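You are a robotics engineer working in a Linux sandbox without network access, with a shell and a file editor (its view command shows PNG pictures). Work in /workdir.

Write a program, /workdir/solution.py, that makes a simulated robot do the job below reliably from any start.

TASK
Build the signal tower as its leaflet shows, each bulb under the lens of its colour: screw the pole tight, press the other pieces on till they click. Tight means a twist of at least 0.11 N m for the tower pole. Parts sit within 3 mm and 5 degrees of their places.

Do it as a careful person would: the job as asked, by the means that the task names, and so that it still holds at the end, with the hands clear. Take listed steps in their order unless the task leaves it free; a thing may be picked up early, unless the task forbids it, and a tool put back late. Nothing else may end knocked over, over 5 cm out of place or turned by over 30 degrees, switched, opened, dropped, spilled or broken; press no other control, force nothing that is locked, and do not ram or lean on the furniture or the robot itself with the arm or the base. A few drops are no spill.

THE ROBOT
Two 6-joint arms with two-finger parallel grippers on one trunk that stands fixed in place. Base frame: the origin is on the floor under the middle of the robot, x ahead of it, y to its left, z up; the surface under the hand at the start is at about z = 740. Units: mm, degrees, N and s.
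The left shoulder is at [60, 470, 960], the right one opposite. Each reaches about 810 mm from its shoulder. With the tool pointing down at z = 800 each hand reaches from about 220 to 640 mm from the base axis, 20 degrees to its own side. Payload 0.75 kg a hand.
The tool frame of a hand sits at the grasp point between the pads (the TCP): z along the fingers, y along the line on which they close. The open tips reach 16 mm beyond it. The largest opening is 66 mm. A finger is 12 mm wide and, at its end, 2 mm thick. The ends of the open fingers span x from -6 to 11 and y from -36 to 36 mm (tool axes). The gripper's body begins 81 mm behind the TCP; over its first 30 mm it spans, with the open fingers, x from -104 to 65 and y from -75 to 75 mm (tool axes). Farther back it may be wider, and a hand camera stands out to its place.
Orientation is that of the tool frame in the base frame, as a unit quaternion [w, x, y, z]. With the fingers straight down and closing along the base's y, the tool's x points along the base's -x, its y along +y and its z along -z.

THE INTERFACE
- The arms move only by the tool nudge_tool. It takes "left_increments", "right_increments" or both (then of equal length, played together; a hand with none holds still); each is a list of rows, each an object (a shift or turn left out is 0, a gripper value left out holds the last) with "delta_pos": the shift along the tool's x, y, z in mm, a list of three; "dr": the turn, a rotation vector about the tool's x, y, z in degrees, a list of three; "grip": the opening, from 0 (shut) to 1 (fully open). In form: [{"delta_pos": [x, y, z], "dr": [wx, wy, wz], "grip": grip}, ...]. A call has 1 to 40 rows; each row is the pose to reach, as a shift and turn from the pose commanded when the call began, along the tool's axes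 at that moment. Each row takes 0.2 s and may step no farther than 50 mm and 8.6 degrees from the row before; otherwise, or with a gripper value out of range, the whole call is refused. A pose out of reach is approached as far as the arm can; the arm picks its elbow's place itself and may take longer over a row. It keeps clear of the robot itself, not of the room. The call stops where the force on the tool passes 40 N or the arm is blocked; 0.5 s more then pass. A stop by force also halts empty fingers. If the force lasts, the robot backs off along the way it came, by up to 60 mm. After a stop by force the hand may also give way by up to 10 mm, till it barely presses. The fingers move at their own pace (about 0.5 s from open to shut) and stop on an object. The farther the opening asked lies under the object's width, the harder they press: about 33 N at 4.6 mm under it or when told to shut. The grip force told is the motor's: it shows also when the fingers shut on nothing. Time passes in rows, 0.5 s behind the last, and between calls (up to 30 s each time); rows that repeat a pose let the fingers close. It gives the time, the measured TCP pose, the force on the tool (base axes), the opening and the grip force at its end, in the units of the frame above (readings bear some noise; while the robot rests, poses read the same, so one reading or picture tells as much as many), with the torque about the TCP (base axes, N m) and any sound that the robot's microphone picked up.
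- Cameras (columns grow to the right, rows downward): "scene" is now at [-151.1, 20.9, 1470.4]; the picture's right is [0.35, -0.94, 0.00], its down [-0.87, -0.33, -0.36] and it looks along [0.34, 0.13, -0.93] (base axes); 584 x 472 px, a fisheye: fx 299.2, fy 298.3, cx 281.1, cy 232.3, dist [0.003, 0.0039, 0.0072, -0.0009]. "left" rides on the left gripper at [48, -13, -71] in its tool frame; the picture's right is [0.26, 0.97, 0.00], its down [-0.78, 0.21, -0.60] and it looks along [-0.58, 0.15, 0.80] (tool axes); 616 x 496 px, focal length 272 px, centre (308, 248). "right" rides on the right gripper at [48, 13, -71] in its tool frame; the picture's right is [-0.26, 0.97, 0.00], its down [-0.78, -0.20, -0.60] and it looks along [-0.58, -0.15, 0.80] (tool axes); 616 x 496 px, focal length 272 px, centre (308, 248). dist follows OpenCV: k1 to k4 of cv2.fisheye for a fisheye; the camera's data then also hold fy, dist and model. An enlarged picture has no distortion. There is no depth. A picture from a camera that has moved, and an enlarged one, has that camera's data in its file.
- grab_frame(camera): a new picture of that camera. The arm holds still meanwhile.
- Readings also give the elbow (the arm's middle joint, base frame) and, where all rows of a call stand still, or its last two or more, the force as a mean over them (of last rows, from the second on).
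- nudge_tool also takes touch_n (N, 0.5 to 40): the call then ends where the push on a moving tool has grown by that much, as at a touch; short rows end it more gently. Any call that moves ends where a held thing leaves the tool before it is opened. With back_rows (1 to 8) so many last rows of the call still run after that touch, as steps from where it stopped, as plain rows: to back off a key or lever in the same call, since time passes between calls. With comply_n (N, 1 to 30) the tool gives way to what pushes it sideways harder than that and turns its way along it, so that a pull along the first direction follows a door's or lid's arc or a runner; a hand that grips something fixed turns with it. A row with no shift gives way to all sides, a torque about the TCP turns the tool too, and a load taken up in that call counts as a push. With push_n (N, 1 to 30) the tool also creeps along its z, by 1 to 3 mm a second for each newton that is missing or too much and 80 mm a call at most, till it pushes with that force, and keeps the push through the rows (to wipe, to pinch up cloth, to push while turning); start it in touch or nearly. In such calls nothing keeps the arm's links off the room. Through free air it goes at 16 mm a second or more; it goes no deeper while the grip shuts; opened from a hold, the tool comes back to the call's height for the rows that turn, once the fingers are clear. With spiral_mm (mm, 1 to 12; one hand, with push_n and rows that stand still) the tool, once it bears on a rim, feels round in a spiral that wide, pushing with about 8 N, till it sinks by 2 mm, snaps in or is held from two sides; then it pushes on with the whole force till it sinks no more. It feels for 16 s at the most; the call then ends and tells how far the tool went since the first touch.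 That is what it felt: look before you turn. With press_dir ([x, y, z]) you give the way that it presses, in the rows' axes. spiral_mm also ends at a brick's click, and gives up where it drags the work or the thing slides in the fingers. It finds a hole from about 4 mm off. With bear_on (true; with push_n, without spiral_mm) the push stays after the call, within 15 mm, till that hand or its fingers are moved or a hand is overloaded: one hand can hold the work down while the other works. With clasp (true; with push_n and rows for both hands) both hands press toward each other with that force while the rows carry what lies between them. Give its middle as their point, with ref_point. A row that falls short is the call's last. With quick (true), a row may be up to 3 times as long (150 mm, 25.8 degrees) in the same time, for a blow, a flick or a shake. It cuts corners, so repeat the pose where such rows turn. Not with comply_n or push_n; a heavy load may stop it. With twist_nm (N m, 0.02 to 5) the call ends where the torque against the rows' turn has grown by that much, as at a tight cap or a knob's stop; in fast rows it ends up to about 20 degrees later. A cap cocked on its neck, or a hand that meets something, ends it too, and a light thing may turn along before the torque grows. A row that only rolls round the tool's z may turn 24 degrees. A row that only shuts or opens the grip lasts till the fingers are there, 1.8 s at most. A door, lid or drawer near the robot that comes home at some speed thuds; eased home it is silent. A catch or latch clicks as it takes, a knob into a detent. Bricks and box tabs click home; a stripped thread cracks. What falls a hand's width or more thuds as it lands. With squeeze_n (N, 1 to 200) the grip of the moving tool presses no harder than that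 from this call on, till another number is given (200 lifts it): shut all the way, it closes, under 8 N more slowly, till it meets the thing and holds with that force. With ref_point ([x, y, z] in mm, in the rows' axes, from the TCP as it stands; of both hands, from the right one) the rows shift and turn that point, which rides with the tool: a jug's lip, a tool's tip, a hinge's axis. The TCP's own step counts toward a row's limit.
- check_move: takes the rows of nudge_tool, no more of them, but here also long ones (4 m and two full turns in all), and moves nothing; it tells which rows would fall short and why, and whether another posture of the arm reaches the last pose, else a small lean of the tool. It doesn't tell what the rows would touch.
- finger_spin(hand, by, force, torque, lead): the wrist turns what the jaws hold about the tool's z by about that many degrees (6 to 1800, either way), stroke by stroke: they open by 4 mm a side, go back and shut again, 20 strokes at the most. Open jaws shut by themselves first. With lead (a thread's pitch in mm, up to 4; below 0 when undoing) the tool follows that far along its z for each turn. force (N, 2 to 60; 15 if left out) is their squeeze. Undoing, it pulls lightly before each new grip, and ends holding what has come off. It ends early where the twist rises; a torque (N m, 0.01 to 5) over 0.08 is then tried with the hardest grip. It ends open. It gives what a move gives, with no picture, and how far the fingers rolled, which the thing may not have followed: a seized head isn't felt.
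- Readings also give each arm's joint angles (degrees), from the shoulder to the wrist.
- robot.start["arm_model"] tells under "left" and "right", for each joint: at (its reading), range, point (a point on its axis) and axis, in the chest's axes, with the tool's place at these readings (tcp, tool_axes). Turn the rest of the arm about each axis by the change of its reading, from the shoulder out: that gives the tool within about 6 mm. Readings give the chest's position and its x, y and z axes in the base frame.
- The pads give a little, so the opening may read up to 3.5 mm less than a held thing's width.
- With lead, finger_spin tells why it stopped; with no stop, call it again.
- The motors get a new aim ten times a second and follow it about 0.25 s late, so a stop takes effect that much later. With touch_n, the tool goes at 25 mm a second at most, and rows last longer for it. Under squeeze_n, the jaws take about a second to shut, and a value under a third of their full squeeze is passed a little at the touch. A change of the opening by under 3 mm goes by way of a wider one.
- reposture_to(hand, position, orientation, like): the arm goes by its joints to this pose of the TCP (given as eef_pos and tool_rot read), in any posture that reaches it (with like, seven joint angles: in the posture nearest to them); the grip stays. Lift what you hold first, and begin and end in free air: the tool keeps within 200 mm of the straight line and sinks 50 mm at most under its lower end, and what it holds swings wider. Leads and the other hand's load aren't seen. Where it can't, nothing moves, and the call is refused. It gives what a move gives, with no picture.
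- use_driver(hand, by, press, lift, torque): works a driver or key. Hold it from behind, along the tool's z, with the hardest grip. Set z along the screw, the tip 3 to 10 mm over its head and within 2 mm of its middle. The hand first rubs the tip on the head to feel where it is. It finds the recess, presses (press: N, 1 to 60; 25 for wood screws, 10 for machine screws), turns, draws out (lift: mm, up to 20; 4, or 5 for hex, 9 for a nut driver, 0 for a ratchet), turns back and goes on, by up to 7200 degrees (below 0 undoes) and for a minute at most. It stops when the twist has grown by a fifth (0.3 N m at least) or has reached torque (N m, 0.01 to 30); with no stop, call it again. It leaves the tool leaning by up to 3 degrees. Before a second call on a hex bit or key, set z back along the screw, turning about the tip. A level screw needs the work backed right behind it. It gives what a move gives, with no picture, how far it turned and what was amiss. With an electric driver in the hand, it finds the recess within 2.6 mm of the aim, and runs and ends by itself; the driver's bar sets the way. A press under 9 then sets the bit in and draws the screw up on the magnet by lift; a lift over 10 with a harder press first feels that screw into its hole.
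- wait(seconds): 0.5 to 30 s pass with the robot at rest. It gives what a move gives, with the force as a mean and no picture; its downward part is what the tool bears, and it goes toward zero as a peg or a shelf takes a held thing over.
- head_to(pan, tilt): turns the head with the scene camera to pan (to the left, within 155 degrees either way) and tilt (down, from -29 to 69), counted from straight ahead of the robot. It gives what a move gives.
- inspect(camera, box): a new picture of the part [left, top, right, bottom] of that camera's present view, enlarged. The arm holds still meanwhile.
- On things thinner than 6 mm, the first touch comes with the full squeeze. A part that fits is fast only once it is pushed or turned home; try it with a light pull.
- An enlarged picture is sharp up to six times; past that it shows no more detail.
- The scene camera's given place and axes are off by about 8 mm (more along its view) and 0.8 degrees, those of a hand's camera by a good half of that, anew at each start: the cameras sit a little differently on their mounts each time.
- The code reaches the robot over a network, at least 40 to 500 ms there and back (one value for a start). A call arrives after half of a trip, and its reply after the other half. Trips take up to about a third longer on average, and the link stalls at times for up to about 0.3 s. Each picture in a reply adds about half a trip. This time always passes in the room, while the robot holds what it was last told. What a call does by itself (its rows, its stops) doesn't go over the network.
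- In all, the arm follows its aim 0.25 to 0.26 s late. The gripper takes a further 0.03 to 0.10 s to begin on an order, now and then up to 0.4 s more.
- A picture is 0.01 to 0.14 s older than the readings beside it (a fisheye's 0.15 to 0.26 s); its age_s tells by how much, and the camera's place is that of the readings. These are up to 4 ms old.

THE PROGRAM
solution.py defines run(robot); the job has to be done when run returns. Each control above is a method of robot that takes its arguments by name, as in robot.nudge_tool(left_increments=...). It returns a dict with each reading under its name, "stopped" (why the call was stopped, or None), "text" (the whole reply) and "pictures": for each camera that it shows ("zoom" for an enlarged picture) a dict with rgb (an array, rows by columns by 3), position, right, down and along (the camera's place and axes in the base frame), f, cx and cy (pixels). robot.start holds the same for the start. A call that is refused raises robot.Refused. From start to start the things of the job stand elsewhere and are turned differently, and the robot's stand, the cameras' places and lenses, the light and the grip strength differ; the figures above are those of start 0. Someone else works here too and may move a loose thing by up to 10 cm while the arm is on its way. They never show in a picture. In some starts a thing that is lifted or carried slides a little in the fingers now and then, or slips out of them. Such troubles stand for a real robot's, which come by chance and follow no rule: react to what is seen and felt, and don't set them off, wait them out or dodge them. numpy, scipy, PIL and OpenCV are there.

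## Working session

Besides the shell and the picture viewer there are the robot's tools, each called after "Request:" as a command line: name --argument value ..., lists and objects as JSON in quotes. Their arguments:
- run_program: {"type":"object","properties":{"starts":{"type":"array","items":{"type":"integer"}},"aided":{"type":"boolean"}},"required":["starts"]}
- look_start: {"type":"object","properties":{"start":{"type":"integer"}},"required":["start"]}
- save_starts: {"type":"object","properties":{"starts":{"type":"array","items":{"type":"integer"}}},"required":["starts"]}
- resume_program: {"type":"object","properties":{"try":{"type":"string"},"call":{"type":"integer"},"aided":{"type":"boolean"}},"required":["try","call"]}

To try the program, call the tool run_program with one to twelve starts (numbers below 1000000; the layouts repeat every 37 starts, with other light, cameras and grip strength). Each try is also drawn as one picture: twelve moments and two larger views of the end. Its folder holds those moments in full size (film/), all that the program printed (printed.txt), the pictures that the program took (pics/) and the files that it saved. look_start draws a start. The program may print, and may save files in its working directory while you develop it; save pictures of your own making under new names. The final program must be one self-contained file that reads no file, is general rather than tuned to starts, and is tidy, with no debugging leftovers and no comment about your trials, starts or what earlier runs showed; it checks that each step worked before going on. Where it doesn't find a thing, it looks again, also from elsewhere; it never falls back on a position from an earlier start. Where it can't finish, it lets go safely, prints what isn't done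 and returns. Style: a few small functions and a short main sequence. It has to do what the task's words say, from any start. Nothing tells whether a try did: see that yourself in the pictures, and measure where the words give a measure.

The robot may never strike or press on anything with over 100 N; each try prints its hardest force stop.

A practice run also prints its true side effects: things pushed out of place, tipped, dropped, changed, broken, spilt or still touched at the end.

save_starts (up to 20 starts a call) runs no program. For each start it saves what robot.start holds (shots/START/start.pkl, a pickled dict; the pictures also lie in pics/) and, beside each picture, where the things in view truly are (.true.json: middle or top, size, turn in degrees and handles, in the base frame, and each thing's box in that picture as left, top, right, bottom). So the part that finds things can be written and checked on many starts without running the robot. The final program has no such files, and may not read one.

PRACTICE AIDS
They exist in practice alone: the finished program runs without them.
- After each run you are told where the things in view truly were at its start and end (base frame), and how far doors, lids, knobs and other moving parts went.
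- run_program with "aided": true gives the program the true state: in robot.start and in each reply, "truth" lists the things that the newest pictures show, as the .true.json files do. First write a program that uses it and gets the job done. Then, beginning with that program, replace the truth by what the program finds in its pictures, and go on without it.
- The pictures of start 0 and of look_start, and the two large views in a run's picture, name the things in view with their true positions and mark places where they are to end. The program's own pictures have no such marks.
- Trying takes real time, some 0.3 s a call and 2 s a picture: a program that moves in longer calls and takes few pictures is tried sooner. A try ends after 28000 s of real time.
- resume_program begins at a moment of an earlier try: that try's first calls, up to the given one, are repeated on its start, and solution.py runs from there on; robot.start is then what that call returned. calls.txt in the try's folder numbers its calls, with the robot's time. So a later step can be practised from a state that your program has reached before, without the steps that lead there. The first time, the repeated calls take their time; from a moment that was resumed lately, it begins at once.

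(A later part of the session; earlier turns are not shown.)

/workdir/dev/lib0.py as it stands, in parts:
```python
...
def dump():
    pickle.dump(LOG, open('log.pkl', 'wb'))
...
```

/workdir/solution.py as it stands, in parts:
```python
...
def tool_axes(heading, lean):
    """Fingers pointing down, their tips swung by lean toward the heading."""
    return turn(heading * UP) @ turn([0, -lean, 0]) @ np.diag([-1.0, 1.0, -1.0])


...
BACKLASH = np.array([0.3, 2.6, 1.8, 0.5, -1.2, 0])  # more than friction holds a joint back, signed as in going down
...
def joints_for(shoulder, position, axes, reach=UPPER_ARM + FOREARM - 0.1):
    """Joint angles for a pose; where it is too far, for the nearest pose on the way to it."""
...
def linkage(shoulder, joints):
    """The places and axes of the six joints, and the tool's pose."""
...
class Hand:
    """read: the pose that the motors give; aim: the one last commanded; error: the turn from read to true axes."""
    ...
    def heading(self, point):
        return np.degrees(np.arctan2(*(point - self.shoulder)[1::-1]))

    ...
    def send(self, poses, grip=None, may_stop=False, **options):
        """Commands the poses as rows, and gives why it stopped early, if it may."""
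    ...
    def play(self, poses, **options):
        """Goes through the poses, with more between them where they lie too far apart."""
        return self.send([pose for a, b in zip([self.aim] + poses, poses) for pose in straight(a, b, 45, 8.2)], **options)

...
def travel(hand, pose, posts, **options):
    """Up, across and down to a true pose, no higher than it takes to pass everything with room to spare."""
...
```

```bash
cd /workdir; cut -c1-190 runs/021_start0/log.txt | sed -n 1,215p
```

```text
#6 t9 c5 found {'foot': array([445., -68.]), 'cover': array([308., 234.]), 'collar': array([ 480., -169.]), 'amber bulb': array([373., 270.]), 'red bulb': array([395., 149.]), 'pole': array(
#6 t9 c5 SIGHT_TOWER  right 24 45
#8 t20 c6    DRIFT [ 0.2 -0.1 -0.6] [ 0.1  0.1 -0.1]
#8 t20 c6    fit foot sc 0.68 moved [-13.2 -16.5  -0.6] tilt 3.0 base [431.2 -85.1 739.5] foot(430 -75 740 t0)
#8 t20 c6    level_by r E [ 0.6 -3.   0. ]
#8 t20 c7 CHOOSE_SITE  -> [390.6 -15.8 740. ]  foot(430 -75 740 t0)
#8 t20 c7 DRAG_FOOT  right lean 0 cost 0.0
#10 t24 c8    fit foot sc 0.77 moved [-9.3  7.2  4.2] tilt 3.1 base [426.2 -76.2 744.2] foot(430 -75 740 t0)
#10 t24 c8    level_by r E [-2.2 -4.3  0.1]
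#11 t27 c8    settle r n1 miss [-3.7 -1.1 -3.5] lag [-3.  -1.5 -7.3]
#12 t27 c8    fit foot sc 0.81 moved [1.5 0.4 0.5] tilt 0.2 base [430.1 -80.6 744.4] foot(430 -75 740 t0)
#12 t27 c8    level_by r E [-2.5 -4.2  0.1]
#13 t30 c8    settle r n1 miss [0.8 0.2 1.2] lag [-2.4 -1.5 -6. ]
#14 t30 c9    fit foot sc 0.78 moved [ 0.   0.1 -0.3] tilt 0.3 base [430.1 -80.8 744.1] foot(430 -75 740 t0)
#14 t30 c9    level_by r E [-2.5 -3.9  0.1]
#15 t32 c9    settle r n1 miss [-0.6 -0.1 -0.9] lag [-3.1 -1.7 -6.9]
#16 t34 c9    grip r 0 w 25.9 gf 33.4 read [431.8 -79.6 778.5]
#20 t40 c9    grip r 1.0 w 65.9 gf 0.0 read [394.  -17.1 779.1]
#21 t41 c9 SIGHT_TOWER  right 0 35
#23 t43 c9    DRIFT [-0.1  0.1 -0.5] [ 0.   0.2 -0. ]
#23 t43 c9    fit foot sc 0.67 moved [-1.6  4.4  4.5] tilt 1.7 base [390.  -15.8 744.5] foot(392 -13 740 t0)
#23 t43 c9    level_by r E [-0.3 -4.4  0. ]
#23 t43 c10 MOUNT  collar
#23 t43 c10 PICK  right collar R
#25 t48 c10    DRIFT [-0.1 -1.1 -0.2] [ 0.1 -0.1 -0. ]
#25 t48 c11    fit collar sc 0.74 moved [-7.9  9.6  1.2] tilt 2.3 base [ 462.6 -174.6  741.2] collar(464 -174 740 t0)
#25 t48 c11    level_by r E [-2.6 -4.2  0.1]
#27 t53 c11    settle r n2 miss [0.4 0.1 1. ] lag [-3.1 -1.9 -6.2]
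#28 t53 c11    DRIFT [ 0.  -0.8  0. ] [ 0. -0. -0.]
#28 t53 c11    fit collar sc 0.66 moved [ 1.1 -1.2  0.5] tilt 0.4 base [ 463.4 -179.5  741.4] collar(464 -174 740 t0)
#28 t53 c11    level_by r E [-2.4 -3.9  0.1]
#29 t56 c11    settle r n1 miss [-0.1  0.2  0.2] lag [-3.3 -1.7 -6. ]
#30 t56 c11    DRIFT [-0.2 -0.7  0.2] [ 0.1 -0.  -0.1]
#30 t56 c12    fit collar sc 0.67 moved [ 0.5 -0.3 -0.2] tilt 0.2 base [ 463.7 -179.7  741.2] collar(464 -174 740 t0)
#30 t56 c12    level_by r E [-2.3 -3.7  0.1]
#31 t59 c12    settle r n1 miss [ 0.5 -0.7  0.5] lag [-3.  -2.5 -5.5]
#32 t61 c12    grip r 0 w 53.0 gf 32.7 read [ 463.8 -179.4  760.2]
#34 t62 c12    DRIFT [ 0.1 -0.7  0.1] [-0.1  0.1 -0.1]
#34 t62 c12    fit collar sc 0.70 moved [0.2 0.1 0.2] tilt 0.1 base [ 455.5 -185.2  764.4] collar(457 -180 761 t2)
#34 t62 c12 PUT_ON  right 8
#36 t66 c13    DRIFT [-0.3  0.7 -0.4] [ 0.1  0.  -0.1]
#36 t66 c13    fit collar sc 0.74 moved [-0.  -0.1 -0. ] tilt 0.1 base [393.5 -14.4 809. ] collar(392 -7 804 t1)
#36 t66 c13    fit foot sc 0.81 moved [ 1.6 -1.7 -0.7] tilt 1.0 base [393.6 -18.4 743.8] foot(392 -13 740 t0)
#36 t66 c13    level_by r E [-1.2 -4.   0.1]
#37 t70 c13    settle r n1 miss [-0.1  1.   0.2] lag [-2.  -2.2 -6. ]
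#38 t70 c14    fit collar sc 0.75 moved [ 0. -0.  0.] tilt 0.1 base [393.1 -20.6 779.7] collar(391 -13 776 t0)
#38 t70 c14    fit foot sc 0.60 moved [ 0.6 -0.4 -0.3] tilt 0.4 base [393.7 -20.  743.6] foot(392 -13 740 t0)
#38 t70 c14    level_by r E [-1.5 -3.7  0.1]
#42 t80 c14    settle r n4 miss [-0.  -0.4  0.5] lag [-3.7 -1.5 -5.9]
#43 t80 c15    fit collar sc 0.77 moved [-0.  0. -0.] tilt 0.0 base [393.4 -19.9 770.2] collar(392 -12 766 t0)
#43 t80 c15    fit foot sc 0.62 moved [ 0.1 -0.  -0.2] tilt 0.4 base [393.6 -20.3 743.5] foot(392 -13 740 t0)
#43 t80 c15    level_by r E [-1.7 -3.3  0.1]
#44 t82 c15    press r 3N read [392.6 -20.2 776.7] held [392.1 -20.8 757.7] F [ 3.2  2.7 11. ] T [-0.14, 0.16, 0.04]
#45 t84 c15    press r 7N read [392.8 -20.1 776.7] held [392.3 -20.7 757.7] F [ 5.4  6.5 15.2] T [-0.29, 0.27, 0.12]
#46 t85 c15    press r 12N read [392.8 -20.2 776.7] held [392.3 -20.8 757.7] F [ 7.7  9.8 18.5] T [-0.36, 0.41, 0.13]
#47 t87 c15    press r 18N read [392.7 -20.3 776.7] held [392.2 -20.9 757.7] F [-2.3 -3.3 17.8] T [0.39, -0.39, -0.02]
#48 t88 c15    press r 26N read [392.8 -20.3 776.6] held [392.3 -20.9 757.6] F [ 4.   4.7 29. ] T [-0.1, 0.14, 0.05]
#49 t90 c15    press r 34N read [392.8 -20.5 776.4] held [392.3 -21.2 757.4] F [ 4.8  7.  36.2] T [-0.23, 0.0, 0.02]
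#49 t90 c15 PRESS_HOME right [393.3 -20.4 743.5] -> True collar(392 -12 766 t0) foot(392 -13 740 t0)
#51 t93 c15    grip r 1.0 w 65.9 gf 0.1 read [392.1 -21.3 776.7]
#52 t93 c16    fit collar sc 0.80 moved [-1.9 -1.3  0.4] tilt 0.5 base [391.4 -21.8 757.8] collar(390 -14 754 t0)
#52 t93 c16    fit foot sc 0.63 moved [-0.  -0.2 -0.1] tilt 0.1 base [393.3 -20.6 743.4] foot(392 -13 740 t0)
#52 t93 c16    level_by r E [-1.7 -3.3  0.1]
#52 t93 c16 SEAT_MISS  right collar -> [-1.9 -1.2  0.4] collar(390 -14 754 t0) foot(392 -13 740 t0)
#53 t96 c16 MOUNT  pole
#53 t96 c16 PICK  right pole R
#55 t99 c17    fit pole sc 0.55 moved [-6.5 11.1  0.1] tilt 1.5 base [ 477.8 -254.4  740.1] pole(478 -255 740 t0)
#55 t99 c17    level_by r E [-3.2 -2.8  0.1]
#56 t102 c17    settle r n1 miss [ 0.4  1.  -3.3] lag [-1.5 -1.3 -5.9]
#57 t102 c17    fit pole sc 0.60 moved [ 0.3 -1.   0.6] tilt 0.3 base [ 476.9 -258.2  740.5] pole(478 -255 740 t0)
#57 t102 c17    level_by r E [-3.1 -3.1  0.1]
#58 t104 c17    settle r n1 miss [-1.7 -0.2 -1.1] lag [-3.5 -1.6 -6.9]
#59 t104 c18    fit pole sc 0.58 moved [-0.3 -0.   2.2] tilt 0.3 base [ 477.2 -258.   742.8] pole(478 -255 740 t0)
#59 t104 c18    level_by r E [-3.3 -2.9  0.1]
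#60 t107 c18    settle r n1 miss [-0.2  0.3  0.9] lag [-3.9 -1.4 -6. ]
#61 t109 c18    grip r 0 w 23.6 gf 32.9 read [ 476.7 -257.8  793.2]
#63 t110 c18    fit pole sc 0.65 moved [ 0.2 -0.3  0.6] tilt 0.3 base [ 467.1 -262.8  765.5] pole(469 -259 762 t3)
#63 t110 c18 PUT_ON  right 0
#65 t113 c18    DRIFT [-0.2  0.3 -0.4] [ 0.1  0.  -0.1]
#65 t113 c19    fit pole sc 0.70 moved [ 0.5  0.2 -0.8] tilt 0.6 base [397.1 -19.9 806.8] pole(397 -13 802 t1)
#65 t113 c19    fit tower sc 0.77 moved [-3.8  0.9  1.7] tilt 0.4 base [389.4 -19.7 745.1] foot(392 -13 740 t0)
#65 t113 c19    level_by r E [-1.8 -3.7  0.1]
#68 t121 c20    settle r n3 miss [-0.2  0.8 -0.2] lag [-2.3 -0.6 -6.2]
#69 t121 c20    DRIFT [-0.1  0.4  0.6] [ 0.   0.1 -0. ]
#69 t121 c20    fit pole sc 0.71 moved [-0. -0.  0.] tilt 0.1 base [390.3 -20.6 793.2] pole(390 -14 789 t1)
#69 t121 c20    fit tower sc 0.83 moved [ 0.6  0.4 -0.6] tilt 0.2 base [390.8 -19.4 744.5] foot(392 -13 740 t0)
#69 t121 c20    level_by r E [-1.9 -3.9  0.1]
#73 t131 c20    settle r n4 miss [ 1.3 -0.3 -0.5] lag [-0.9 -0.2 -2.4]
#74 t131 c20    DRIFT [-0.4  0.6  0. ] [ 0.   0.1 -0.1]
#74 t131 c21    fit pole sc 0.73 moved [ 0.1 -0.  -0.1] tilt 0.1 base [389.9 -19.2 783.9] pole(389 -13 780 t1)
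#74 t131 c21    fit tower sc 0.83 moved [0.2 0.  0.3] tilt 0.1 base [391.1 -19.5 744.8] foot(392 -13 740 t0)
#74 t131 c21    level_by r E [-1.9 -4.   0.1]
#78 t141 c21    settle r n4 miss [ 0.5 -0.2 -1. ] lag [-2.3 -0.6 -6.4]
#79 t141 c22    fit pole sc 0.73 moved [-0.1 -0.   0.1] tilt 0.1 base [390.6 -19.3 784.8] pole(390 -13 781 t1)
#79 t141 c22    fit tower sc 0.84 moved [ 0.1  0.1 -0.1] tilt 0.0 base [391.5 -19.5 744.7] foot(392 -13 740 t0)
#79 t141 c22    level_by r E [-1.9 -4.1  0.1]
#80 t144 c22    settle r n1 miss [-0.1  0.2  0.9] lag [-2.4 -0.4 -5.5]
#81 t144 c22    fit pole sc 0.73 moved [ 0.   0.  -0.1] tilt 0.0 base [391.7 -19.8 782.8] pole(391 -13 779 t1)
#81 t144 c22    fit tower sc 0.83 moved [-0.2 -0.  -0. ] tilt 0.0 base [391.3 -19.5 744.7] foot(392 -13 740 t0)
#81 t144 c22    level_by r E [-1.9 -4.1  0.1]
#82 t146 c22    press r 3N read [390.9 -20.5 829.6] held [391.6 -20.2 778.3] F [-6.8 -9.8  6.9] T [-0.09, 0.05, 0.04]
#83 t148 c22    press r 7N read [391.9 -19.5 825.9] held [392.8 -19.1 774.6] F [-1.7 -3.2  9.2] T [0.23, -0.08, 0.02]
#83 t148 c23 PRESS_HOME right [391.4 -19.5 744.7] -> True pole(391 -13 779 t1) foot(392 -13 740 t0)
#85 t150 c23    grip r 1.0 w 65.8 gf 0.0 read [391.8 -20.7 827.1]
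#85 t150 c23 SCREW_TIGHT  right
#86 t150 c23    fit pole sc 0.71 moved [ 0.2 -1.2  0.2] tilt 0.3 base [391.5 -20.6 775.9] pole(391 -14 771 t0)
#86 t150 c24    fit tower sc 0.84 moved [-0.5 -1.3 -0.1] tilt 0.0 base [390.8 -20.8 744.6] foot(391 -14 740 t0)
#86 t150 c24    level_by r E [-1.9 -4.1  0.1]
#86 t150 c24 SEAT_MISS  right pole 7.0 -> [0.7 0.3 7.3] pole(391 -14 771 t0) foot(391 -14 740 t0)
#90 t160 c24    settle r n4 miss [1.1 1.9 4.4] lag [-1.5  0.3 -1.8]
#91 t162 c24    roll r -132 -> -135 lag -0.9 read [389.1 -22.  823.6] F [2.4 3.9 2.4] T [-0.2, 0.22, 0.01]
#92 t164 c24    grip r 0 w 23.6 gf 25.8 read [387.3 -20.2 823.4]
#93 t166 c24    press r 10N read [387.5 -20.1 823.2] held [387.6 -20.5 772. ] F [-1.7  0.5 10.7] T [0.16, -0.23, -0.03]
#94 t174 c24    roll r 270 -> 135 lag 0.1 read [395.9 -31.5 820.4] F [ -3.7 -10.2  10.8] T [0.09, -0.04, 0.01]
#95 t176 c24    press r 0N read [395.8 -31.4 820.3] held [396.1 -32.4 769.2] F [ 1.3 -5.8  6.3] T [-0.48, 0.18, 0.0]
#96 t177 c24    grip r 0.65 w 42.5 gf 0.2 read [389.2 -23.8 820.3]
#97 t180 c24    roll r -270 -> -135 lag -1.0 read [389.2 -23.4 819.9] F [-6.8 -8.7  0.6] T [0.09, -0.07, -0.05]
#98 t182 c24    grip r 0 w 23.3 gf 25.4 read [391.4 -26.6 819.8]
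#99 t184 c24    press r 10N read [391.5 -27.4 819.1] held [391.3 -28.6 768. ] F [-3.3 -7.  13.9] T [0.04, 0.03, -0.05]
#100 t191 c24    roll r 270 -> 135 lag 0.4 read [396.1 -32.9 816.2] F [ -6.8 -16.4  11.3] T [0.12, -0.23, 0.07]
#101 t193 c24    press r 0N read [396.  -32.7 816.4] held [396.1 -33.8 765.3] F [-10.1 -21.7   6. ] T [-0.05, -0.15, 0.06]
#102 t194 c24    grip r 0.65 w 42.6 gf 0.2 read [388.5 -23.8 816.9]
#103 t197 c24    roll r -270 -> -135 lag -0.5 read [389.1 -23.2 815.4] F [-3.8 -5.6  2.5] T [-0.11, 0.07, 0.02]
#104 t199 c24    grip r 0 w 23.8 gf 25.1 read [391.9 -26.2 814.8]
#105 t201 c24    press r 10N read [391.9 -26.8 814.2] held [391.9 -27.9 763.1] F [ -9.8 -15.9  10.9] T [0.27, -0.32, -0.05]
#106 t208 c24    roll r 270 -> 135 lag 0.4 read [396.2 -32.7 811.9] F [ 4.2 -3.5 16.2] T [-0.28, 0.0, 0.13]
#107 t210 c24    press r 0N read [395.  -30.4 812.1] held [394.9 -31.3 761. ] F [-11.1 -20.3   2.8] T [-0.26, -0.06, 0.07]
#108 t211 c24    grip r 0.65 w 42.6 gf 0.0 read [390.4 -22.9 811.1]
#109 t214 c24    roll r -270 -> -135 lag -0.7 read [389.8 -23.5 810.7] F [-6.5 -8.2  0.5] T [0.16, -0.06, -0.07]
#110 t216 c24    grip r 0 w 23.5 gf 26.1 read [390.5 -25.1 810.4]
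#111 t218 c24    press r 10N read [390.7 -25.1 810.2] held [390.7 -26.  759.1] F [ 6.1  4.3 18.1] T [-0.28, 0.19, -0.02]
#112 t225 c24    roll r 270 -> 135 lag 0.1 read [395.  -30.2 808.4] F [ -3.5 -11.5  13.2] T [0.24, -0.13, 0.05]
#113 t226 c24    press r 0N read [394.9 -30.2 808.5] held [395.  -31.  757.4] F [ -7.7 -16.5   5.4] T [0.14, -0.15, -0.02]
#114 t228 c24    grip r 0.65 w 42.5 gf 0.0 read [388.3 -24.5 808.8]
#115 t231 c24    roll r -270 -> -135 lag -0.8 read [388.9 -22.9 807.1] F [-5.5 -7.6  0.9] T [0.15, -0.06, -0.03]
#116 t233 c24    grip r 0 w 23.5 gf 24.3 read [390.4 -24.8 807.3]
#117 t234 c24    press r 10N read [390.5 -24.8 807.2] held [390.3 -25.8 756.1] F [-10.2 -14.8  12.3] T [0.36, -0.29, 0.01]
#118 t239 c24    roll r 270 -> 135 lag 0.5 read [394.4 -31.1 804.6] F [ 7.5  1.4 16. ] T [-0.24, 0.19, 0.1]
#119 t240 c24    press r 0N read [394.3 -31.  804.7] held [394.3 -32.  753.6] F [ -7.4 -15.    6.4] T [-0.03, -0.23, -0.02]
#120 t242 c24    grip r 0.65 w 42.9 gf 0.0 read [389.3 -22.8 804.6]
#121 t245 c24    roll r -270 -> -135 lag -0.6 read [389.1 -21.9 804.9] F [2.5 4.5 2.2] T [-0.28, 0.16, 0.06]
#122 t247 c24    grip r 0 w 23.5 gf 25.0 read [390.5 -24.5 803.1]
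#123 t248 c24    press r 10N read [390.6 -24.5 803. ] held [390.6 -25.3 751.9] F [ -7.1 -11.4   9.2] T [0.35, -0.33, -0.09]
#124 t253 c24    !! stopped in row 11 (right hand): the torque grew by the amount asked; the commanded pose is now the measured one ['stopped in row 11 (right hand): the torque grew by the a
#124 t253 c24    roll r 270 -> 12 lag 0.0 read [396.6 -25.4 801.8] F [ 8.8 10.5  4. ] T [-0.28, 0.2, -0.16]
#125 t255 c24    press r 10N read [396.4 -25.6 801.8] held [396.5 -25.4 750.6] F [8.8 6.5 7.6] T [0.05, -0.25, -0.09]
#126 t257 c24    roll r 22 -> 34 lag 1.9 read [394.7 -27.  800.8] F [7.2 4.4 8.3] T [0.18, -0.25, 0.17]
#127 t258 c24    press r 0N read [394.4 -27.  800.9] held [394.3 -27.1 749.7] F [ 2.  -1.4  2.3] T [-0.26, 0.16, 0.1]
#128 t260 c24    grip r 0.65 w 42.7 gf 0.0 read [389.1 -22.9 800.7]
#129 t262 c24    roll r -168 -> -135 lag 0.2 read [388.7 -22.4 801.4] F [0.6 0.4 2.4] T [-0.27, 0.15, 0.03]
#130 t264 c24    grip r 0 w 23.6 gf 24.2 read [391.  -24.1 801.2]
#131 t266 c24    press r 10N read [391.  -24.1 801.1] held [391.  -24.9 750. ] F [ -8.1 -13.4   8.4] T [0.36, -0.3, -0.05]
#132 t267 c24    !! stopped in row 2 (right hand): the torque grew by the amount asked; the commanded pose is now the measured one ['stopped in row 2 (right hand): the torque grew by the amo
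#132 t267 c24    roll r 270 -> -133 lag 0.0 read [390.1 -23.9 800.6] F [10.3 12.5  4.6] T [-0.26, 0.04, -0.15]
#133 t269 c24    press r 10N read [390.1 -24.  800.5] held [390.1 -24.7 749.4] F [ 7.3  8.5 12.8] T [-0.24, 0.11, -0.14]
#134 t271 c24    roll r 22 -> -111 lag 2.2 read [388.6 -22.2 800.2] F [-1.9 -0.5  6.5] T [-0.05, -0.06, 0.4]
#135 t272 c24    press r 0N read [388.5 -22.  800.2] held [388.3 -22.6 749.1] F [-4.7 -6.   0.6] T [0.05, 0.12, 0.21]
#136 t274 c24    grip r 0.65 w 42.6 gf 0.0 read [388.9 -22.2 800.3]
#137 t275 c24    grip r 1 w 65.7 gf 0.1 read [388.6 -22.2 800.4]
#138 t277 c24    roll r 111 -> 0 lag 1.5 read [388.2 -22.1 800. ] F [0.5 1.2 0.3] T [-0.22, 0.1, 0.0]
#139 t277 c24    DRIFT [-0.5  0.5  0.3] [ 0.1  0.2 -0.4]
#139 t277 c24    fit pole sc 0.72 moved [ 2.6 -3.8  0.3] tilt 0.4 base [393.6 -24.6 768.9] pole(393 -18 764 t0)
#139 t277 c25    fit tower sc 0.85 moved [ 1.9 -3.9 -0.1] tilt 0.1 base [392.8 -24.8 744.5] foot(393 -18 740 t0)
#139 t277 c25    level_by r E [-2.  -4.   0.1]
#139 t277 c25 SEAT_MISS  right pole -> [0.9 0.2 0.4] pole(393 -18 764 t0) foot(393 -18 740 t0)
#140 t277 c25    DRIFT [-0.4  0.7  0.3] [ 0.   0.2 -0.7]
#140 t277 c25    fit pole sc 0.73 moved [0.6 0.2 0.3] tilt 0.2 base [393.4 -24.6 768.8] pole(393 -18 764 t0)
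#140 t277 c26    fit tower sc 0.84 moved [-0.2 -0.  -0.1] tilt 0.0 base [392.5 -24.8 744.4] foot(393 -18 740 t0)
#140 t277 c26    level_by r E [-2.  -4.   0.1]
#140 t277 c26 SEAT_MISS  right pole -> [0.9 0.2 0.4] pole(393 -18 764 t0) foot(393 -18 740 t0)
#141 t280 c26 CENTRE_COLLAR  right
#141 t280 c26 SIGHT_TOWER  right 0 20
#143 t282 c26    fit tower sc 0.67 moved [ 0.4 -6.6  2.5] tilt 1.2 base [391.2 -23.6 742.5] foot(393 -18 740 t0)
#143 t282 c26    level_by r E [-2.  -5.2  0.1]
#144 t282 c27    fit collar sc 0.71 moved [-1.8 -0.1  1.8] tilt 0.2 base [392.  -23.6 758.9] collar(392 -17 754 t0)
#146 t286 c27    DRIFT [-0.7  0.1 -0.7] [ 0.1  0.1 -0.1]
#146 t286 c27    fit tower sc 0.76 moved [ 0.7 -2.   2.2] tilt 0.8 base [395.1 -25.7 745.2] foot(393 -18 740 t0)
#146 t286 c27    level_by r E [-1.9 -4.5  0.1]
#150 t296 c27    settle r n4 miss [-0.  -0.7  0.5] lag [-3.3 -1.5 -9.6]
#151 t296 c28    DRIFT [-0.5  0.4 -0. ] [-0.1  0.1 -0. ]
#151 t296 c28    fit tower sc 0.77 moved [ 0.3  0.2 -0.4] tilt 0.2 base [393.9 -25.4 744.8] foot(393 -18 740 t0)
#151 t296 c28    level_by r E [-1.7 -4.4  0.1]
#155 t305 c28    settle r n4 miss [0.7 0.3 0.4] lag [-3.7 -1.1 -9.4]
#156 t307 c28    grip r 0 w 54.9 gf 9.6 read [392.4 -23.1 778. ]
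#157 t309 c28    grip r 1 w 65.8 gf 0.0 read [392.2 -23.  777.8]
#158 t310 c28 SIGHT_TOWER  right 0 20
#160 t313 c28    DRIFT [-0.2  0.4 -0.4] [ 0.   0.2 -0.2]
#160 t313 c29    fit tower sc 0.67 moved [0.2 0.2 2.8] tilt 0.2 base [394.2 -23.3 742.8] foot(393 -18 740 t0)
#160 t313 c29    level_by r E [-2.1 -5.   0.1]
#161 t313 c29    DRIFT [-0.2  0.2 -0.9] [ 0.   0.2 -0.3]
#161 t313 c29    fit collar sc 0.74 moved [-2.4  0.2  3.4] tilt 0.2 base [391.3 -23.3 760.1] collar(391 -17 754 t0)
#163 t316 c29    DRIFT [-0.6  0.3 -0.7] [ 0.   0.2 -0. ]
#163 t316 c30    fit tower sc 0.76 moved [ 0.8 -2.2  2.6] tilt 0.6 base [394.9 -25.8 745.3] foot(393 -18 740 t0)
#163 t316 c30    level_by r E [-1.9 -4.4  0.1]
#166 t324 c30    settle r n3 miss [-0.1  0.4  0.7] lag [-4.2 -1.9 -9.5]
#167 t324 c30    DRIFT [-0.5  0.2 -0.1] [0.1 0.1 0. ]
#167 t324 c30    fit tower sc 0.76 moved [ 0.1  0.4 -0.5] tilt 0.3 base [393.7 -25.4 744.8] foot(393 -18 740 t0)
#167 t324 c30    level_by r E [-1.6 -4.4  0.1]
#169 t329 c30    settle r n2 miss [ 0.  -0.4 -0.9] lag [ -3.6  -2.4 -10.5]
#170 t331 c30    grip r 0 w 53.6 gf 9.7 read [392.8 -23.5 777.2]
#171 t333 c30    grip r 1 w 65.9 gf 0.0 read [392.7 -23.5 777. ]
#172 t334 c30 SIGHT_TOWER  right 0 20
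#174 t337 c31    DRIFT [-0.6  0.2 -0.6] [-0.   0.1 -0.1]
#174 t337 c31    fit tower sc 0.65 moved [-0.2  0.1  2.6] tilt 0.1 base [393.3 -23.3 742.6] foot(393 -18 740 t0)
#174 t337 c31    level_by r E [-2.1 -5.1  0.1]
#175 t337 c31    DRIFT [-0.8 -0.  -1. ] [-0.1  0.1 -0.1]
#175 t337 c32    fit collar sc 0.74 moved [-1.4  0.5  3.3] tilt 0.3 base [392.2 -22.8 760. ] collar(392 -17 754 t0)
#175 t337 c32 MOUNT  housing
#175 t337 c32 SIGHT_TOWER  left 16 30
#178 t349 c32    DRIFT [ 0.   0.5 -0.9] [ 0.   0.1 -0.1]
#178 t349 c33    fit tower sc 0.69 moved [-0.2  6.7 -2.2] tilt 1.1 base [393.6 -15.7 737.8] foot(393 -18 740 t0)
#178 t349 c33    level_by l E [-1.1  0.3  0. ]
#178 t349 c33 PICK  left housing R
#180 t353 c33    DRIFT [ 0.3  0.1 -0.4] [-0.1  0.  -0.1]
#180 t353 c34    fit housing sc 0.55 moved [-8.4  6.9 -0.9] tilt 0.2 base [475.4  73.9 739.1] housing(476 74 740 t0)
```

```bash
cd /workdir; cut -c1-170 runs/021_start0/log.txt | sed -n 216,275p | grep -v level_by; echo; grep -v level_by runs/021_start0/log.txt | cut -c1-170 | tail -32; echo; cut -c1-200 runs/021_start2/log.txt | grep -v -e level_by -e DRIFT | grep -A60 "roll l 22"
```

```text
#181 t356 c34    settle l n1 miss [-1.1  0.3  1.9] lag [-0.1  0.9 -6.3]
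#182 t356 c34    fit housing sc 0.58 moved [0.  0.1 0.5] tilt 0.2 base [475.   73.6 739.6] housing(476 74 740 t0)
#183 t358 c34    settle l n1 miss [-1.1  0.5 -1.6] lag [-1.4  1.7 -8.1]
#184 t358 c35    fit housing sc 0.61 moved [-0.2 -0.1 -0. ] tilt 0.3 base [474.8  73.8 739.5] housing(476 74 740 t0)
#185 t362 c35    settle l n1 miss [-0.5 -0.4  0.2] lag [-2.   1.4 -7.8]
#186 t363 c35    grip l 0 w 49.0 gf 32.9 read [476.1  73.6 767.3]
#188 t364 c35    fit housing sc 0.62 moved [0.4 0.6 0.3] tilt 0.2 base [467.4  82.1 754.8] housing(470 81 754 t3)
#188 t364 c35 PUT_ON  left 16
#190 t367 c35    DRIFT [ 0.   0.1 -0.8] [-0. -0.  0.]
#190 t367 c36    fit housing sc 0.65 moved [ 0.2 -0.2 -4.4] tilt 1.3 base [395.1 -16.8 850.1] housing(395 -16 849 t2)
#190 t367 c37    fit tower sc 0.71 moved [-0.8  0.1  2.1] tilt 0.4 base [392.  -18.  740.2] foot(393 -18 740 t0)
#192 t373 c37    settle l n2 miss [ 1.2 -0.1  1. ] lag [ 0.4  0.1 -5. ]
#193 t373 c37    fit housing sc 0.63 moved [-0.  0.  0.] tilt 0.0 base [391.2 -18.5 839.3] housing(392 -19 840 t1)
#193 t373 c37    fit tower sc 0.67 moved [-0.2  0.7 -0.5] tilt 0.1 base [392.3 -17.9 739.7] foot(393 -18 740 t0)
#197 t383 c37    settle l n4 miss [-1.3 -1.2  1.6] lag [-1.  -0.3 -4.6]
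#198 t383 c38    fit housing sc 0.63 moved [-0.  0.  0.] tilt 0.0 base [393.8 -16.6 829.1] housing(394 -17 829 t1)
#198 t383 c38    fit tower sc 0.65 moved [ 0.4 -0.3  0.1] tilt 0.2 base [392.8 -18.4 739.8] foot(393 -18 740 t0)
#202 t393 c38    settle l n4 miss [-0.  -0.6  1.1] lag [ 0.4  0.1 -3.4]
#203 t393 c38    DRIFT [-0.1  0.9 -1.6] [ 0.4  0.3 -0.1]
#203 t393 c39    fit housing sc 0.63 moved [ 0.  0. -0.] tilt 0.0 base [392.5 -17.6 829.7] housing(392 -17 828 t1)
#203 t393 c39    fit tower sc 0.63 moved [ 0.3 -0.5 -0.4] tilt 0.1 base [392.8 -18.9 739.5] foot(393 -18 740 t0)
#207 t403 c39    settle l n4 miss [ 2.6  0.9 -1.9] lag [ 1.   1.4 -6.2]
#208 t403 c39    fit housing sc 0.60 moved [ 0. -0.  0.] tilt 0.0 base [390.1 -19.7 832.4] housing(391 -20 833 t0)
#208 t403 c40    fit tower sc 0.68 moved [-1.   0.8  0.1] tilt 0.1 base [391.7 -17.9 739.5] foot(393 -18 740 t0)
#212 t413 c40    settle l n4 miss [-0.2 -0.7  1.2] lag [-0.   0.3 -4.5]
#213 t413 c40    fit housing sc 0.62 moved [ 0.  0. -0.] tilt 0.0 base [392.1 -17.2 829.3] housing(393 -18 830 t0)
#213 t413 c40    fit tower sc 0.64 moved [0.3 0.  0. ] tilt 0.1 base [392.2 -17.9 739.5] foot(393 -18 740 t0)
#217 t423 c40    settle l n4 miss [-0.3  1.  -1.2] lag [-0.7  0.2 -5.2]
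#218 t425 c40    !! None ['heard: snap']
#218 t425 c40    press l 3N read [392.7 -18.9 845.4] held [392.  -18.  813.2] F [-7.5 11.6  5. ] T [-0.32, -0.4, 0.05]
#218 t425 c40 PRESS_HOME left [392.1 -17.8 739.5] -> True housing(393 -18 830 t0) foot(393 -18 740 t0)
#220 t428 c40    grip l 1.0 w 65.4 gf 0.0 read [392.5 -18.5 845.4]
#221 t428 c41    fit housing sc 0.66 moved [-0.2  0.5 -0.3] tilt 0.3 base [391.9 -17.4 813.2] housing(393 -18 814 t0)
#221 t428 c41    fit tower sc 0.64 moved [ 0.6 -0.8 -0.6] tilt 0.7 base [392.4 -18.1 739. ] foot(393 -18 740 t0)
#221 t428 c41 SEAT_MISS  left housing -> [-0.8  1.5  0.3] housing(393 -18 814 t0) foot(393 -18 740 t0)
#222 t431 c41 MOUNT  green bulb
#222 t431 c41 SIGHT_TOWER  right 12 30
#225 t442 c41    DRIFT [-0.1  0.4 -0.5] [ 0.1  0.2 -0. ]
#225 t442 c43    fit tower sc 0.65 moved [ 2.3 -6.8  3.2] tilt 1.4 base [397.4 -24.9 743.3] foot(393 -18 740 t0)
#225 t442 c43 PICK  right green bulb R
#227 t447 c43    DRIFT [-0.1  0.4 -0.8] [0. 0. 0.]
#227 t447 c43    fit bulb sc 0.60 moved [-0.3  0.8  0.3] tilt 2.0 base [ 310.4 -207.1  740.4] green bulb(308 -198 740 t0)
#228 t450 c43    settle r n1 miss [-0.5 -1.1  0.6] lag [-7.3 -1.5 -8.2]
#229 t450 c44    fit bulb sc 0.56 moved [ 3.5 -1.4  0.1] tilt 0.5 base [ 310.1 -208.6  740.7] green bulb(308 -198 740 t0)
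#230 t452 c44    settle r n1 miss [ 0.4 -1.6 -0.5] lag [-7.4 -3.2 -8.6]
#231 t452 c45    fit bulb sc 0.57 moved [ 1.3 -0.1  0.1] tilt 0.6 base [ 311.3 -208.4  740.8] green bulb(308 -198 740 t0)

#360 t703 c73    fit lens sc 0.68 moved [ 0.1 -0.  -0. ] tilt 0.1 base [392.1 -24.3 960.6] amber lens(391 -17 956 t1)
#360 t703 c74    fit tower sc 0.68 moved [ 0.5 -0.5  0.5] tilt 0.1 base [392.5 -25.5 744.2] foot(393 -18 740 t0)
#363 t711 c74    settle r n3 miss [ 0.9 -0.6 -0.7] lag [ -1.5   0.  -10.9]
#364 t711 c75    fit lens sc 0.70 moved [-0. -0.  0.] tilt 0.1 base [392.  -25.2 912.9] amber lens(391 -17 910 t0)
#364 t711 c75    fit tower sc 0.66 moved [ 0.5  0.1 -0.3] tilt 0.1 base [393.6 -25.5 743.9] foot(393 -18 740 t0)
#368 t721 c75    settle r n4 miss [ 0.4  0.9 -1.6] lag [ -1.6   0.8 -11.8]
#369 t721 c76    fit lens sc 0.70 moved [-0.  0. -0.] tilt 0.0 base [393.  -26.4 904.4] amber lens(392 -18 901 t0)
#369 t721 c76    fit tower sc 0.68 moved [ 0.4 -0.2 -0.1] tilt 0.2 base [394.  -25.4 743.8] foot(393 -18 740 t0)
#373 t732 c76    settle r n4 miss [0.2 0.5 0.7] lag [-1.3  0.1 -9.8]
#374 t732 c77    fit lens sc 0.70 moved [-0.  0. -0.] tilt 0.0 base [393.5 -26.3 902.1] amber lens(392 -18 899 t0)
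#374 t732 c78    fit tower sc 0.68 moved [ 0.  -0.1 -0.3] tilt 0.1 base [393.5 -25.9 743.5] foot(393 -18 740 t0)
#375 t735 c78    press r 3N read [393.4 -26.1 926. ] held [393.1 -26.5 894. ] F [-0.5 -0.3  7.1] T [-0.22, 0.12, 0.03]
#376 t736 c78    !! None ['heard: snap, pop']
#376 t736 c78    press r 7N read [393.3 -26.  924.6] held [393.  -26.4 892.6] F [ 3.8  5.3 13.8] T [0.07, -0.01, 0.06]
#377 t737 c78    press r 12N read [392.8 -26.5 924.4] held [392.5 -27.  892.4] F [ 4.8  5.6 19.2] T [-0.05, -0.17, 0.05]
#378 t739 c78    press r 18N read [391.7 -28.2 923.8] held [391.2 -29.  891.8] F [-0.9  0.2 21.1] T [0.06, -0.38, 0.06]
#379 t740 c78    press r 26N read [391.1 -29.5 923.3] held [390.4 -30.5 891.3] F [-2.  -1.6 25.6] T [0.15, -0.44, 0.01]
#380 t743 c78    !! None ['heard: pop']
#380 t743 c78    press r 34N read [387.8 -33.5 909.3] held [386.4 -35.6 877.4] F [-6.9 -8.3 23.9] T [0.28, -0.45, 0.05]
#380 t743 c78 PRESS_HOME right [393.8 -26.  743.5] -> False amber lens(392 -18 899 t0) foot(393 -18 740 t0)
#381 t746 c78    !! None ['heard: snap']
#382 t746 c78    DRIFT [0.1 0.5 0.6] [0.1 0.1 0. ]
#382 t746 c78    fit lens sc 0.26 moved [5.9 4.9 5.2] tilt 1.7 base [396.6 -25.2 901.4] amber lens(392 -20 907 t5)
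#382 t746 c79    fit tower sc 0.36 moved [ 1.8  2.6 16. ] tilt 0.6 base [397.  -22.6 759.5] foot(393 -19 740 t0)
#382 t746 c79 PRINT Trouble: the amber lens and the tower are not seen as they should be
#382 t746 c79 RECOVER 
#383 t748 c79 PUT_BACK  right
#383 t748 c79 SET_DOWN  right [270.6 -87.8 740. ] R
#385 t752 c79    DRIFT [ 0.1  0.7 -0.1] [ 0.2  0.  -0. ]
#385 t752 c80    fit lens sc 0.23 moved [8.4 6.8 2.1] tilt 1.4 base [284.2 -76.  805.9] amber lens(272 -74 813 t8)
#385 t752 c80 PRINT Not mounted: amber lens, red bulb, red lens, buzzer, cover
#386 t758 c80 END

#143 t283 c26    roll l 22 -> 10 lag 2.3 read [414.2  37.7 793.7] F [  7.8 -11.8  12.8] T [0.08, -0.04, 0.26]
#144 t285 c26    press l 0N read [413.8  38.2 793.7] held [414.1  37.4 741.7] F [  9.  -12.8   7.4] T [0.32, 0.29, 0.09]
#145 t287 c26    grip l 0.65 w 43.0 gf 0.2 read [413.6  38.2 793.1]
#146 t289 c26    grip l 1 w 65.9 gf 0.0 read [413.6  38.  792.9]
#147 t290 c26    roll l -10 -> -0 lag 0.3 read [414.   38.8 793.1] F [-2.5  1.8  1.4] T [-0.01, 0.1, 0.02]
#148 t290 c27    fit pole sc 0.63 moved [-1.9  0.4  0.3] tilt 0.6 base [413.2  38.5 763.8] pole(413 36 764 t0)
#148 t290 c27    fit tower sc 0.80 moved [-2.4  0.7 -0.2] tilt 0.1 base [412.5  39.  739.3] foot(413 36 740 t0)
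#148 t290 c27 SEAT_MISS  left pole -> [ 0.7 -0.6  0.5] pole(413 36 764 t0) foot(413 36 740 t0)
#149 t290 c28    fit pole sc 0.63 moved [ 0.3 -0.5  0.5] tilt 0.5 base [413.   38.5 763.8] pole(413 36 764 t0)
#149 t290 c28    fit tower sc 0.80 moved [-0.2 -0.   0. ] tilt 0.0 base [412.3  39.1 739.3] foot(413 36 740 t0)
#149 t290 c28 SEAT_MISS  left pole -> [ 0.7 -0.6  0.5] pole(413 36 764 t0) foot(413 36 740 t0)
#150 t293 c28 CENTRE_COLLAR  left
#150 t293 c28 SIGHT_TOWER  left 0 20
#152 t295 c29    fit tower sc 0.65 moved [-2.1  1.4 -1.3] tilt 0.4 base [413.8  39.  738.7] foot(413 36 740 t0)
#153 t295 c29    fit collar sc 0.65 moved [-1.4  2.9  1.3] tilt 0.1 base [412.8  41.1 754.2] collar(412 39 754 t0)
#155 t300 c30    fit tower sc 0.71 moved [-1.3 -1.   1.4] tilt 0.6 base [412.8  36.8 740.3] foot(413 36 740 t0)
#157 t305 c30    settle l n2 miss [ 0.2 -0.3 -0.8] lag [ -1.1   3.1 -10.8]
#158 t305 c30    fit tower sc 0.66 moved [-0.2 -0.5 -0.8] tilt 0.3 base [412.5  37.4 739.5] foot(413 36 740 t0)
#162 t313 c30    settle l n4 miss [ -1.9   3.9 -11.5] lag [-11.6  22.4 -56.3]
#163 t314 c30    !! stopped in row 1 (left hand): the force on the tool passed its limit at 45 N (the readings are from after the stop); the commanded pose is now the measured one ['stopped in row 1 (
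#163 t314 c30 PRINT Trouble: the left arm was stopped: stopped in row 1 (left hand): the force on the tool passed its limit at 45 N (the readings are from after the stop); the commanded pose is now th
#163 t314 c30 RECOVER 
#165 t317 c30    grip l 1.0 w 65.4 gf 0.0 read [416.5  34.9 785.6]
#170 t324 c35 found {'foot': array([415.,  28.]), 'cover': array([331.,  -6.]), 'red lens': array([548., 132.]), 'amber lens': array([ 539., -137.]), 'red bulb': array([301., 302.]), 'amber bulb': arr
#170 t324 c35 MOUNT  pole
#170 t324 c35 SIGHT_TOWER  left 0 30
#172 t334 c36    fit tower sc 0.65 moved [ 0.9  1.2 -0.6] tilt 0.1 base [414.2  38.2 739.4] foot(413 36 740 t0)
#172 t334 c36 PICK  left pole R
#174 t338 c37    fit pole sc 0.04 moved [43.4 20.2  2.1] tilt 0.0 base [549.4 298.4 742.1] pole(413 36 764 t0)
#174 t338 c37 PRINT Trouble: the pole is not where it was
#174 t338 c37 RECOVER 
#179 t345 c42 found {'foot': array([415.,  28.]), 'cover': array([331.,  -6.]), 'red lens': array([548., 132.]), 'amber lens': array([ 539., -137.]), 'red bulb': array([301., 302.]), 'amber bulb': arr
#179 t345 c42 MOUNT  pole
#179 t345 c42 SIGHT_TOWER  left 0 30
#181 t355 c43    fit tower sc 0.66 moved [ 0.6  1.5 -1.2] tilt 0.1 base [413.9  38.6 738.8] foot(413 36 740 t0)
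#181 t355 c43 PICK  left pole R
#183 t360 c44    fit pole sc 0.06 moved [38.  16.8 11.2] tilt 0.3 base [544.  294.9 751.2] pole(413 36 764 t0)
#183 t360 c44 PRINT Trouble: the pole is not where it was
#183 t360 c44 RECOVER 
#188 t366 c48 found {'foot': array([415.,  29.]), 'cover': array([331.,  -6.]), 'red lens': array([548., 132.]), 'amber lens': array([ 539., -137.]), 'red bulb': array([301., 302.]), 'amber bulb': arr
#188 t366 c48 MOUNT  pole
#188 t366 c48 SIGHT_TOWER  left 0 30
#190 t375 c49    fit tower sc 0.65 moved [ 0.7  1.1 -0.8] tilt 0.2 base [414.   38.  739.2] foot(413 36 740 t0)
#190 t375 c49 PICK  left pole R
#192 t379 c49    fit pole sc 0.05 moved [44.4 20.9  2.7] tilt 0.5 base [550.5 298.9 742.7] pole(413 36 764 t0)
#192 t379 c49 PRINT Trouble: the pole is not where it was
#192 t379 c49 RECOVER 
#197 t386 c54 found {'foot': array([415.,  28.]), 'cover': array([331.,  -6.]), 'red lens': array([548., 132.]), 'amber lens': array([ 539., -137.]), 'red bulb': array([301., 302.]), 'amber bulb': arr
#197 t386 c54 PRINT Not mounted: housing, green bulb, green lens, amber bulb, amber lens, red bulb, red lens, buzzer, cover
#197 t386 c54 END
```

```bash
cd /workdir; grep -n -e heard -e "MOUNT" runs/021_start0/log.txt | cut -c1-100; cat > dev/x1.py <<'E'


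import pickle
def run(robot):
    rng = np.random.default_rng(0); out = []
    H = [Hand(robot, s) for s in ('left', 'right')]; posts = np.zeros((1, 4))
    travel(H[0], (np.array([300, 500, 1070.]), tool_axes(0, 10)), posts)
    h = H[1]; base = np.array([393, -18, 900.]); pose = (base, tool_axes(h.heading(base), 16))
    travel(h, pose, posts)
    J = lambda p: joints_for(h.shoulder, *p)
    def rec(tag, k): out.append((tag, k, J(h.aim), J(h.read), h.read[0].copy()))
    c0 = J(h.aim)
    for tag, shares, B in (('A', (1, 1, 0.6, 0.3, 0.1, 0, 0), BACKLASH), ('slow', (.5, 1, 1, .85, .7, .55, .42, .3, .2, .12, .06, .02, 0), BACKLASH), ('nolat', (1, 1, 0.6, 0.3, 0.1, 0, 0), BACKLASH * [0, 1, 1, 0, 0, 0]), ('fast', (1, 1, 0), BACKLASH)):
        for k in range(5):
            h.play([linkage(h.shoulder, c0 - s * B)[2] for s in shares]); rec(tag, 0)
            for j in range(2): h.send([h.aim]); rec(tag, j + 1)
    for j, (amp, step) in enumerate(((0.8, 0.1), (3, 0.3), (2, 0.2), (1.6, 0.2), (1.6, 0.2))):
        n = int(round(amp / step)); c = c0.copy()
        for d in [-1] * n + [1] * n:
            c[j] += d * step; h.send([linkage(h.shoulder, c)[2]]); rec('j%d' % j, d)
    pickle.dump(out, open('out.pkl', 'wb'))
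E
cat dev/src/*.py dev/x1.py > solution.py
```

```text
23:#23 t43 c10 MOUNT  collar
65:#53 t96 c16 MOUNT  pole
208:#175 t337 c32 MOUNT  housing
253:#218 t425 c40    !! None ['heard: snap']
261:#222 t431 c41 MOUNT  green bulb
306:#265 t520 c50    !! None ['heard: snap']
315:#269 t525 c51 MOUNT  green lens
360:#314 t618 c62    !! None ['heard: snap']
368:#318 t624 c63 MOUNT  amber bulb
395:#340 t665 c68    !! None ['heard: snap']
403:#344 t670 c69 MOUNT  amber lens
441:#376 t736 c78    !! None ['heard: snap, pop']
446:#380 t743 c78    !! None ['heard: pop']
449:#381 t746 c78    !! None ['heard: snap']
```

Request:
run_program --starts '[0,2]' --aided true

```text
start 0: the program ran to its end; ended at 160 s after 150 calls; force stops 0; side effects: none; picture: runs/022_start0/film.png
truly, at the start (base frame, mm): foot collar middle [464.0, -174.0, 747.0], turned -175.0 degrees; tower pole middle [478.0, -255.0, 772.0], turned 47.0 degrees; terminal housing middle [476.0, 74.0, 765.0], turned -47.0 degrees; green bulb middle [308.0, -198.0, 754.0], turned -117.0 degrees; green lens middle [299.0, 83.0, 767.0], turned -170.0 degrees; amber bulb middle [359.0, 260.0, 754.0], turned -138.0 degrees; amber lens middle [279.0, -32.0, 767.0], turned 15.0 degrees; red bulb middle [381.0, 139.0, 754.0], turned -112.0 degrees; red lens middle [289.0, -313.0, 767.0], turned 15.0 degrees; tower buzzer middle [433.0, -333.0, 756.0], turned 148.0 degrees; top cover middle [296.0, 224.0, 748.0], turned -97.0 degrees; tower foot middle [430.0, -75.0, 758.0], turned -90.0 degrees; clamp plate middle [680.0, 355.0, 744.0], turned 0.0 degrees; signal tower leaflet middle [690.0, -135.0, 873.0], turned -91.0 degrees
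truly, at the end (base frame, mm): foot collar middle [464.0, -174.0, 747.0], turned -175.0 degrees; tower pole middle [478.0, -255.0, 772.0], turned 47.0 degrees; terminal housing middle [476.0, 74.0, 765.0], turned -47.0 degrees; green bulb middle [308.0, -198.0, 754.0], turned -117.0 degrees; green lens middle [299.0, 83.0, 767.0], turned -170.0 degrees; amber bulb middle [359.0, 260.0, 754.0], turned -138.0 degrees; amber lens middle [279.0, -32.0, 767.0], turned 15.0 degrees; red bulb middle [381.0, 139.0, 754.0], turned -112.0 degrees; red lens middle [289.0, -313.0, 767.0], turned 15.0 degrees; tower buzzer middle [433.0, -333.0, 756.0], turned 148.0 degrees; top cover middle [296.0, 224.0, 748.0], turned -97.0 degrees; tower foot middle [430.0, -75.0, 758.0], turned -90.0 degrees; signal tower leaflet middle [690.0, -135.0, 873.0], turned -91.0 degrees; hose coupling middle [530.0, 465.0, 752.0], turned -90.0 degrees

start 2: the program ran to its end; ended at 155 s after 150 calls; force stops 0; side effects: none; picture: runs/022_start2/film.png
truly, at the start (base frame, mm): foot collar middle [344.0, 198.0, 747.0], turned 39.0 degrees; tower pole middle [507.0, 282.0, 772.0], turned 157.0 degrees; terminal housing middle [361.0, -94.0, 765.0], turned -73.0 degrees; green bulb middle [270.0, -126.0, 754.0], turned -99.0 degrees; green lens middle [584.0, 342.0, 767.0], turned -154.0 degrees; amber bulb middle [292.0, 70.0, 754.0], turned -62.0 degrees; amber lens middle [537.0, -131.0, 767.0], turned 162.0 degrees; red bulb middle [298.0, 314.0, 754.0], turned -68.0 degrees; red lens middle [548.0, 142.0, 767.0], turned -120.0 degrees; tower buzzer middle [513.0, -33.0, 756.0], turned 98.0 degrees; top cover middle [327.0, 1.0, 748.0], turned 110.0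 degrees; tower foot middle [430.0, 75.0, 758.0], turned -90.0 degrees; signal tower leaflet middle [729.0, 66.0, 873.0], turned -92.0 degrees
truly, at the end (base frame, mm): foot collar middle [344.0, 198.0, 747.0], turned 39.0 degrees; tower pole middle [507.0, 282.0, 772.0], turned 157.0 degrees; terminal housing middle [361.0, -94.0, 765.0], turned -73.0 degrees; green bulb middle [270.0, -126.0, 754.0], turned -99.0 degrees; green lens middle [584.0, 342.0, 767.0], turned -154.0 degrees; amber bulb middle [292.0, 70.0, 754.0], turned -62.0 degrees; amber lens middle [537.0, -131.0, 767.0], turned 162.0 degrees; red bulb middle [298.0, 314.0, 754.0], turned -68.0 degrees; red lens middle [548.0, 142.0, 767.0], turned -120.0 degrees; tower buzzer middle [513.0, -33.0, 756.0], turned 98.0 degrees; top cover middle [327.0, 1.0, 748.0], turned 110.0 degrees; tower foot middle [430.0, 75.0, 758.0], turned -90.0 degrees; signal tower leaflet middle [729.0, 66.0, 873.0], turned -92.0 degrees
```

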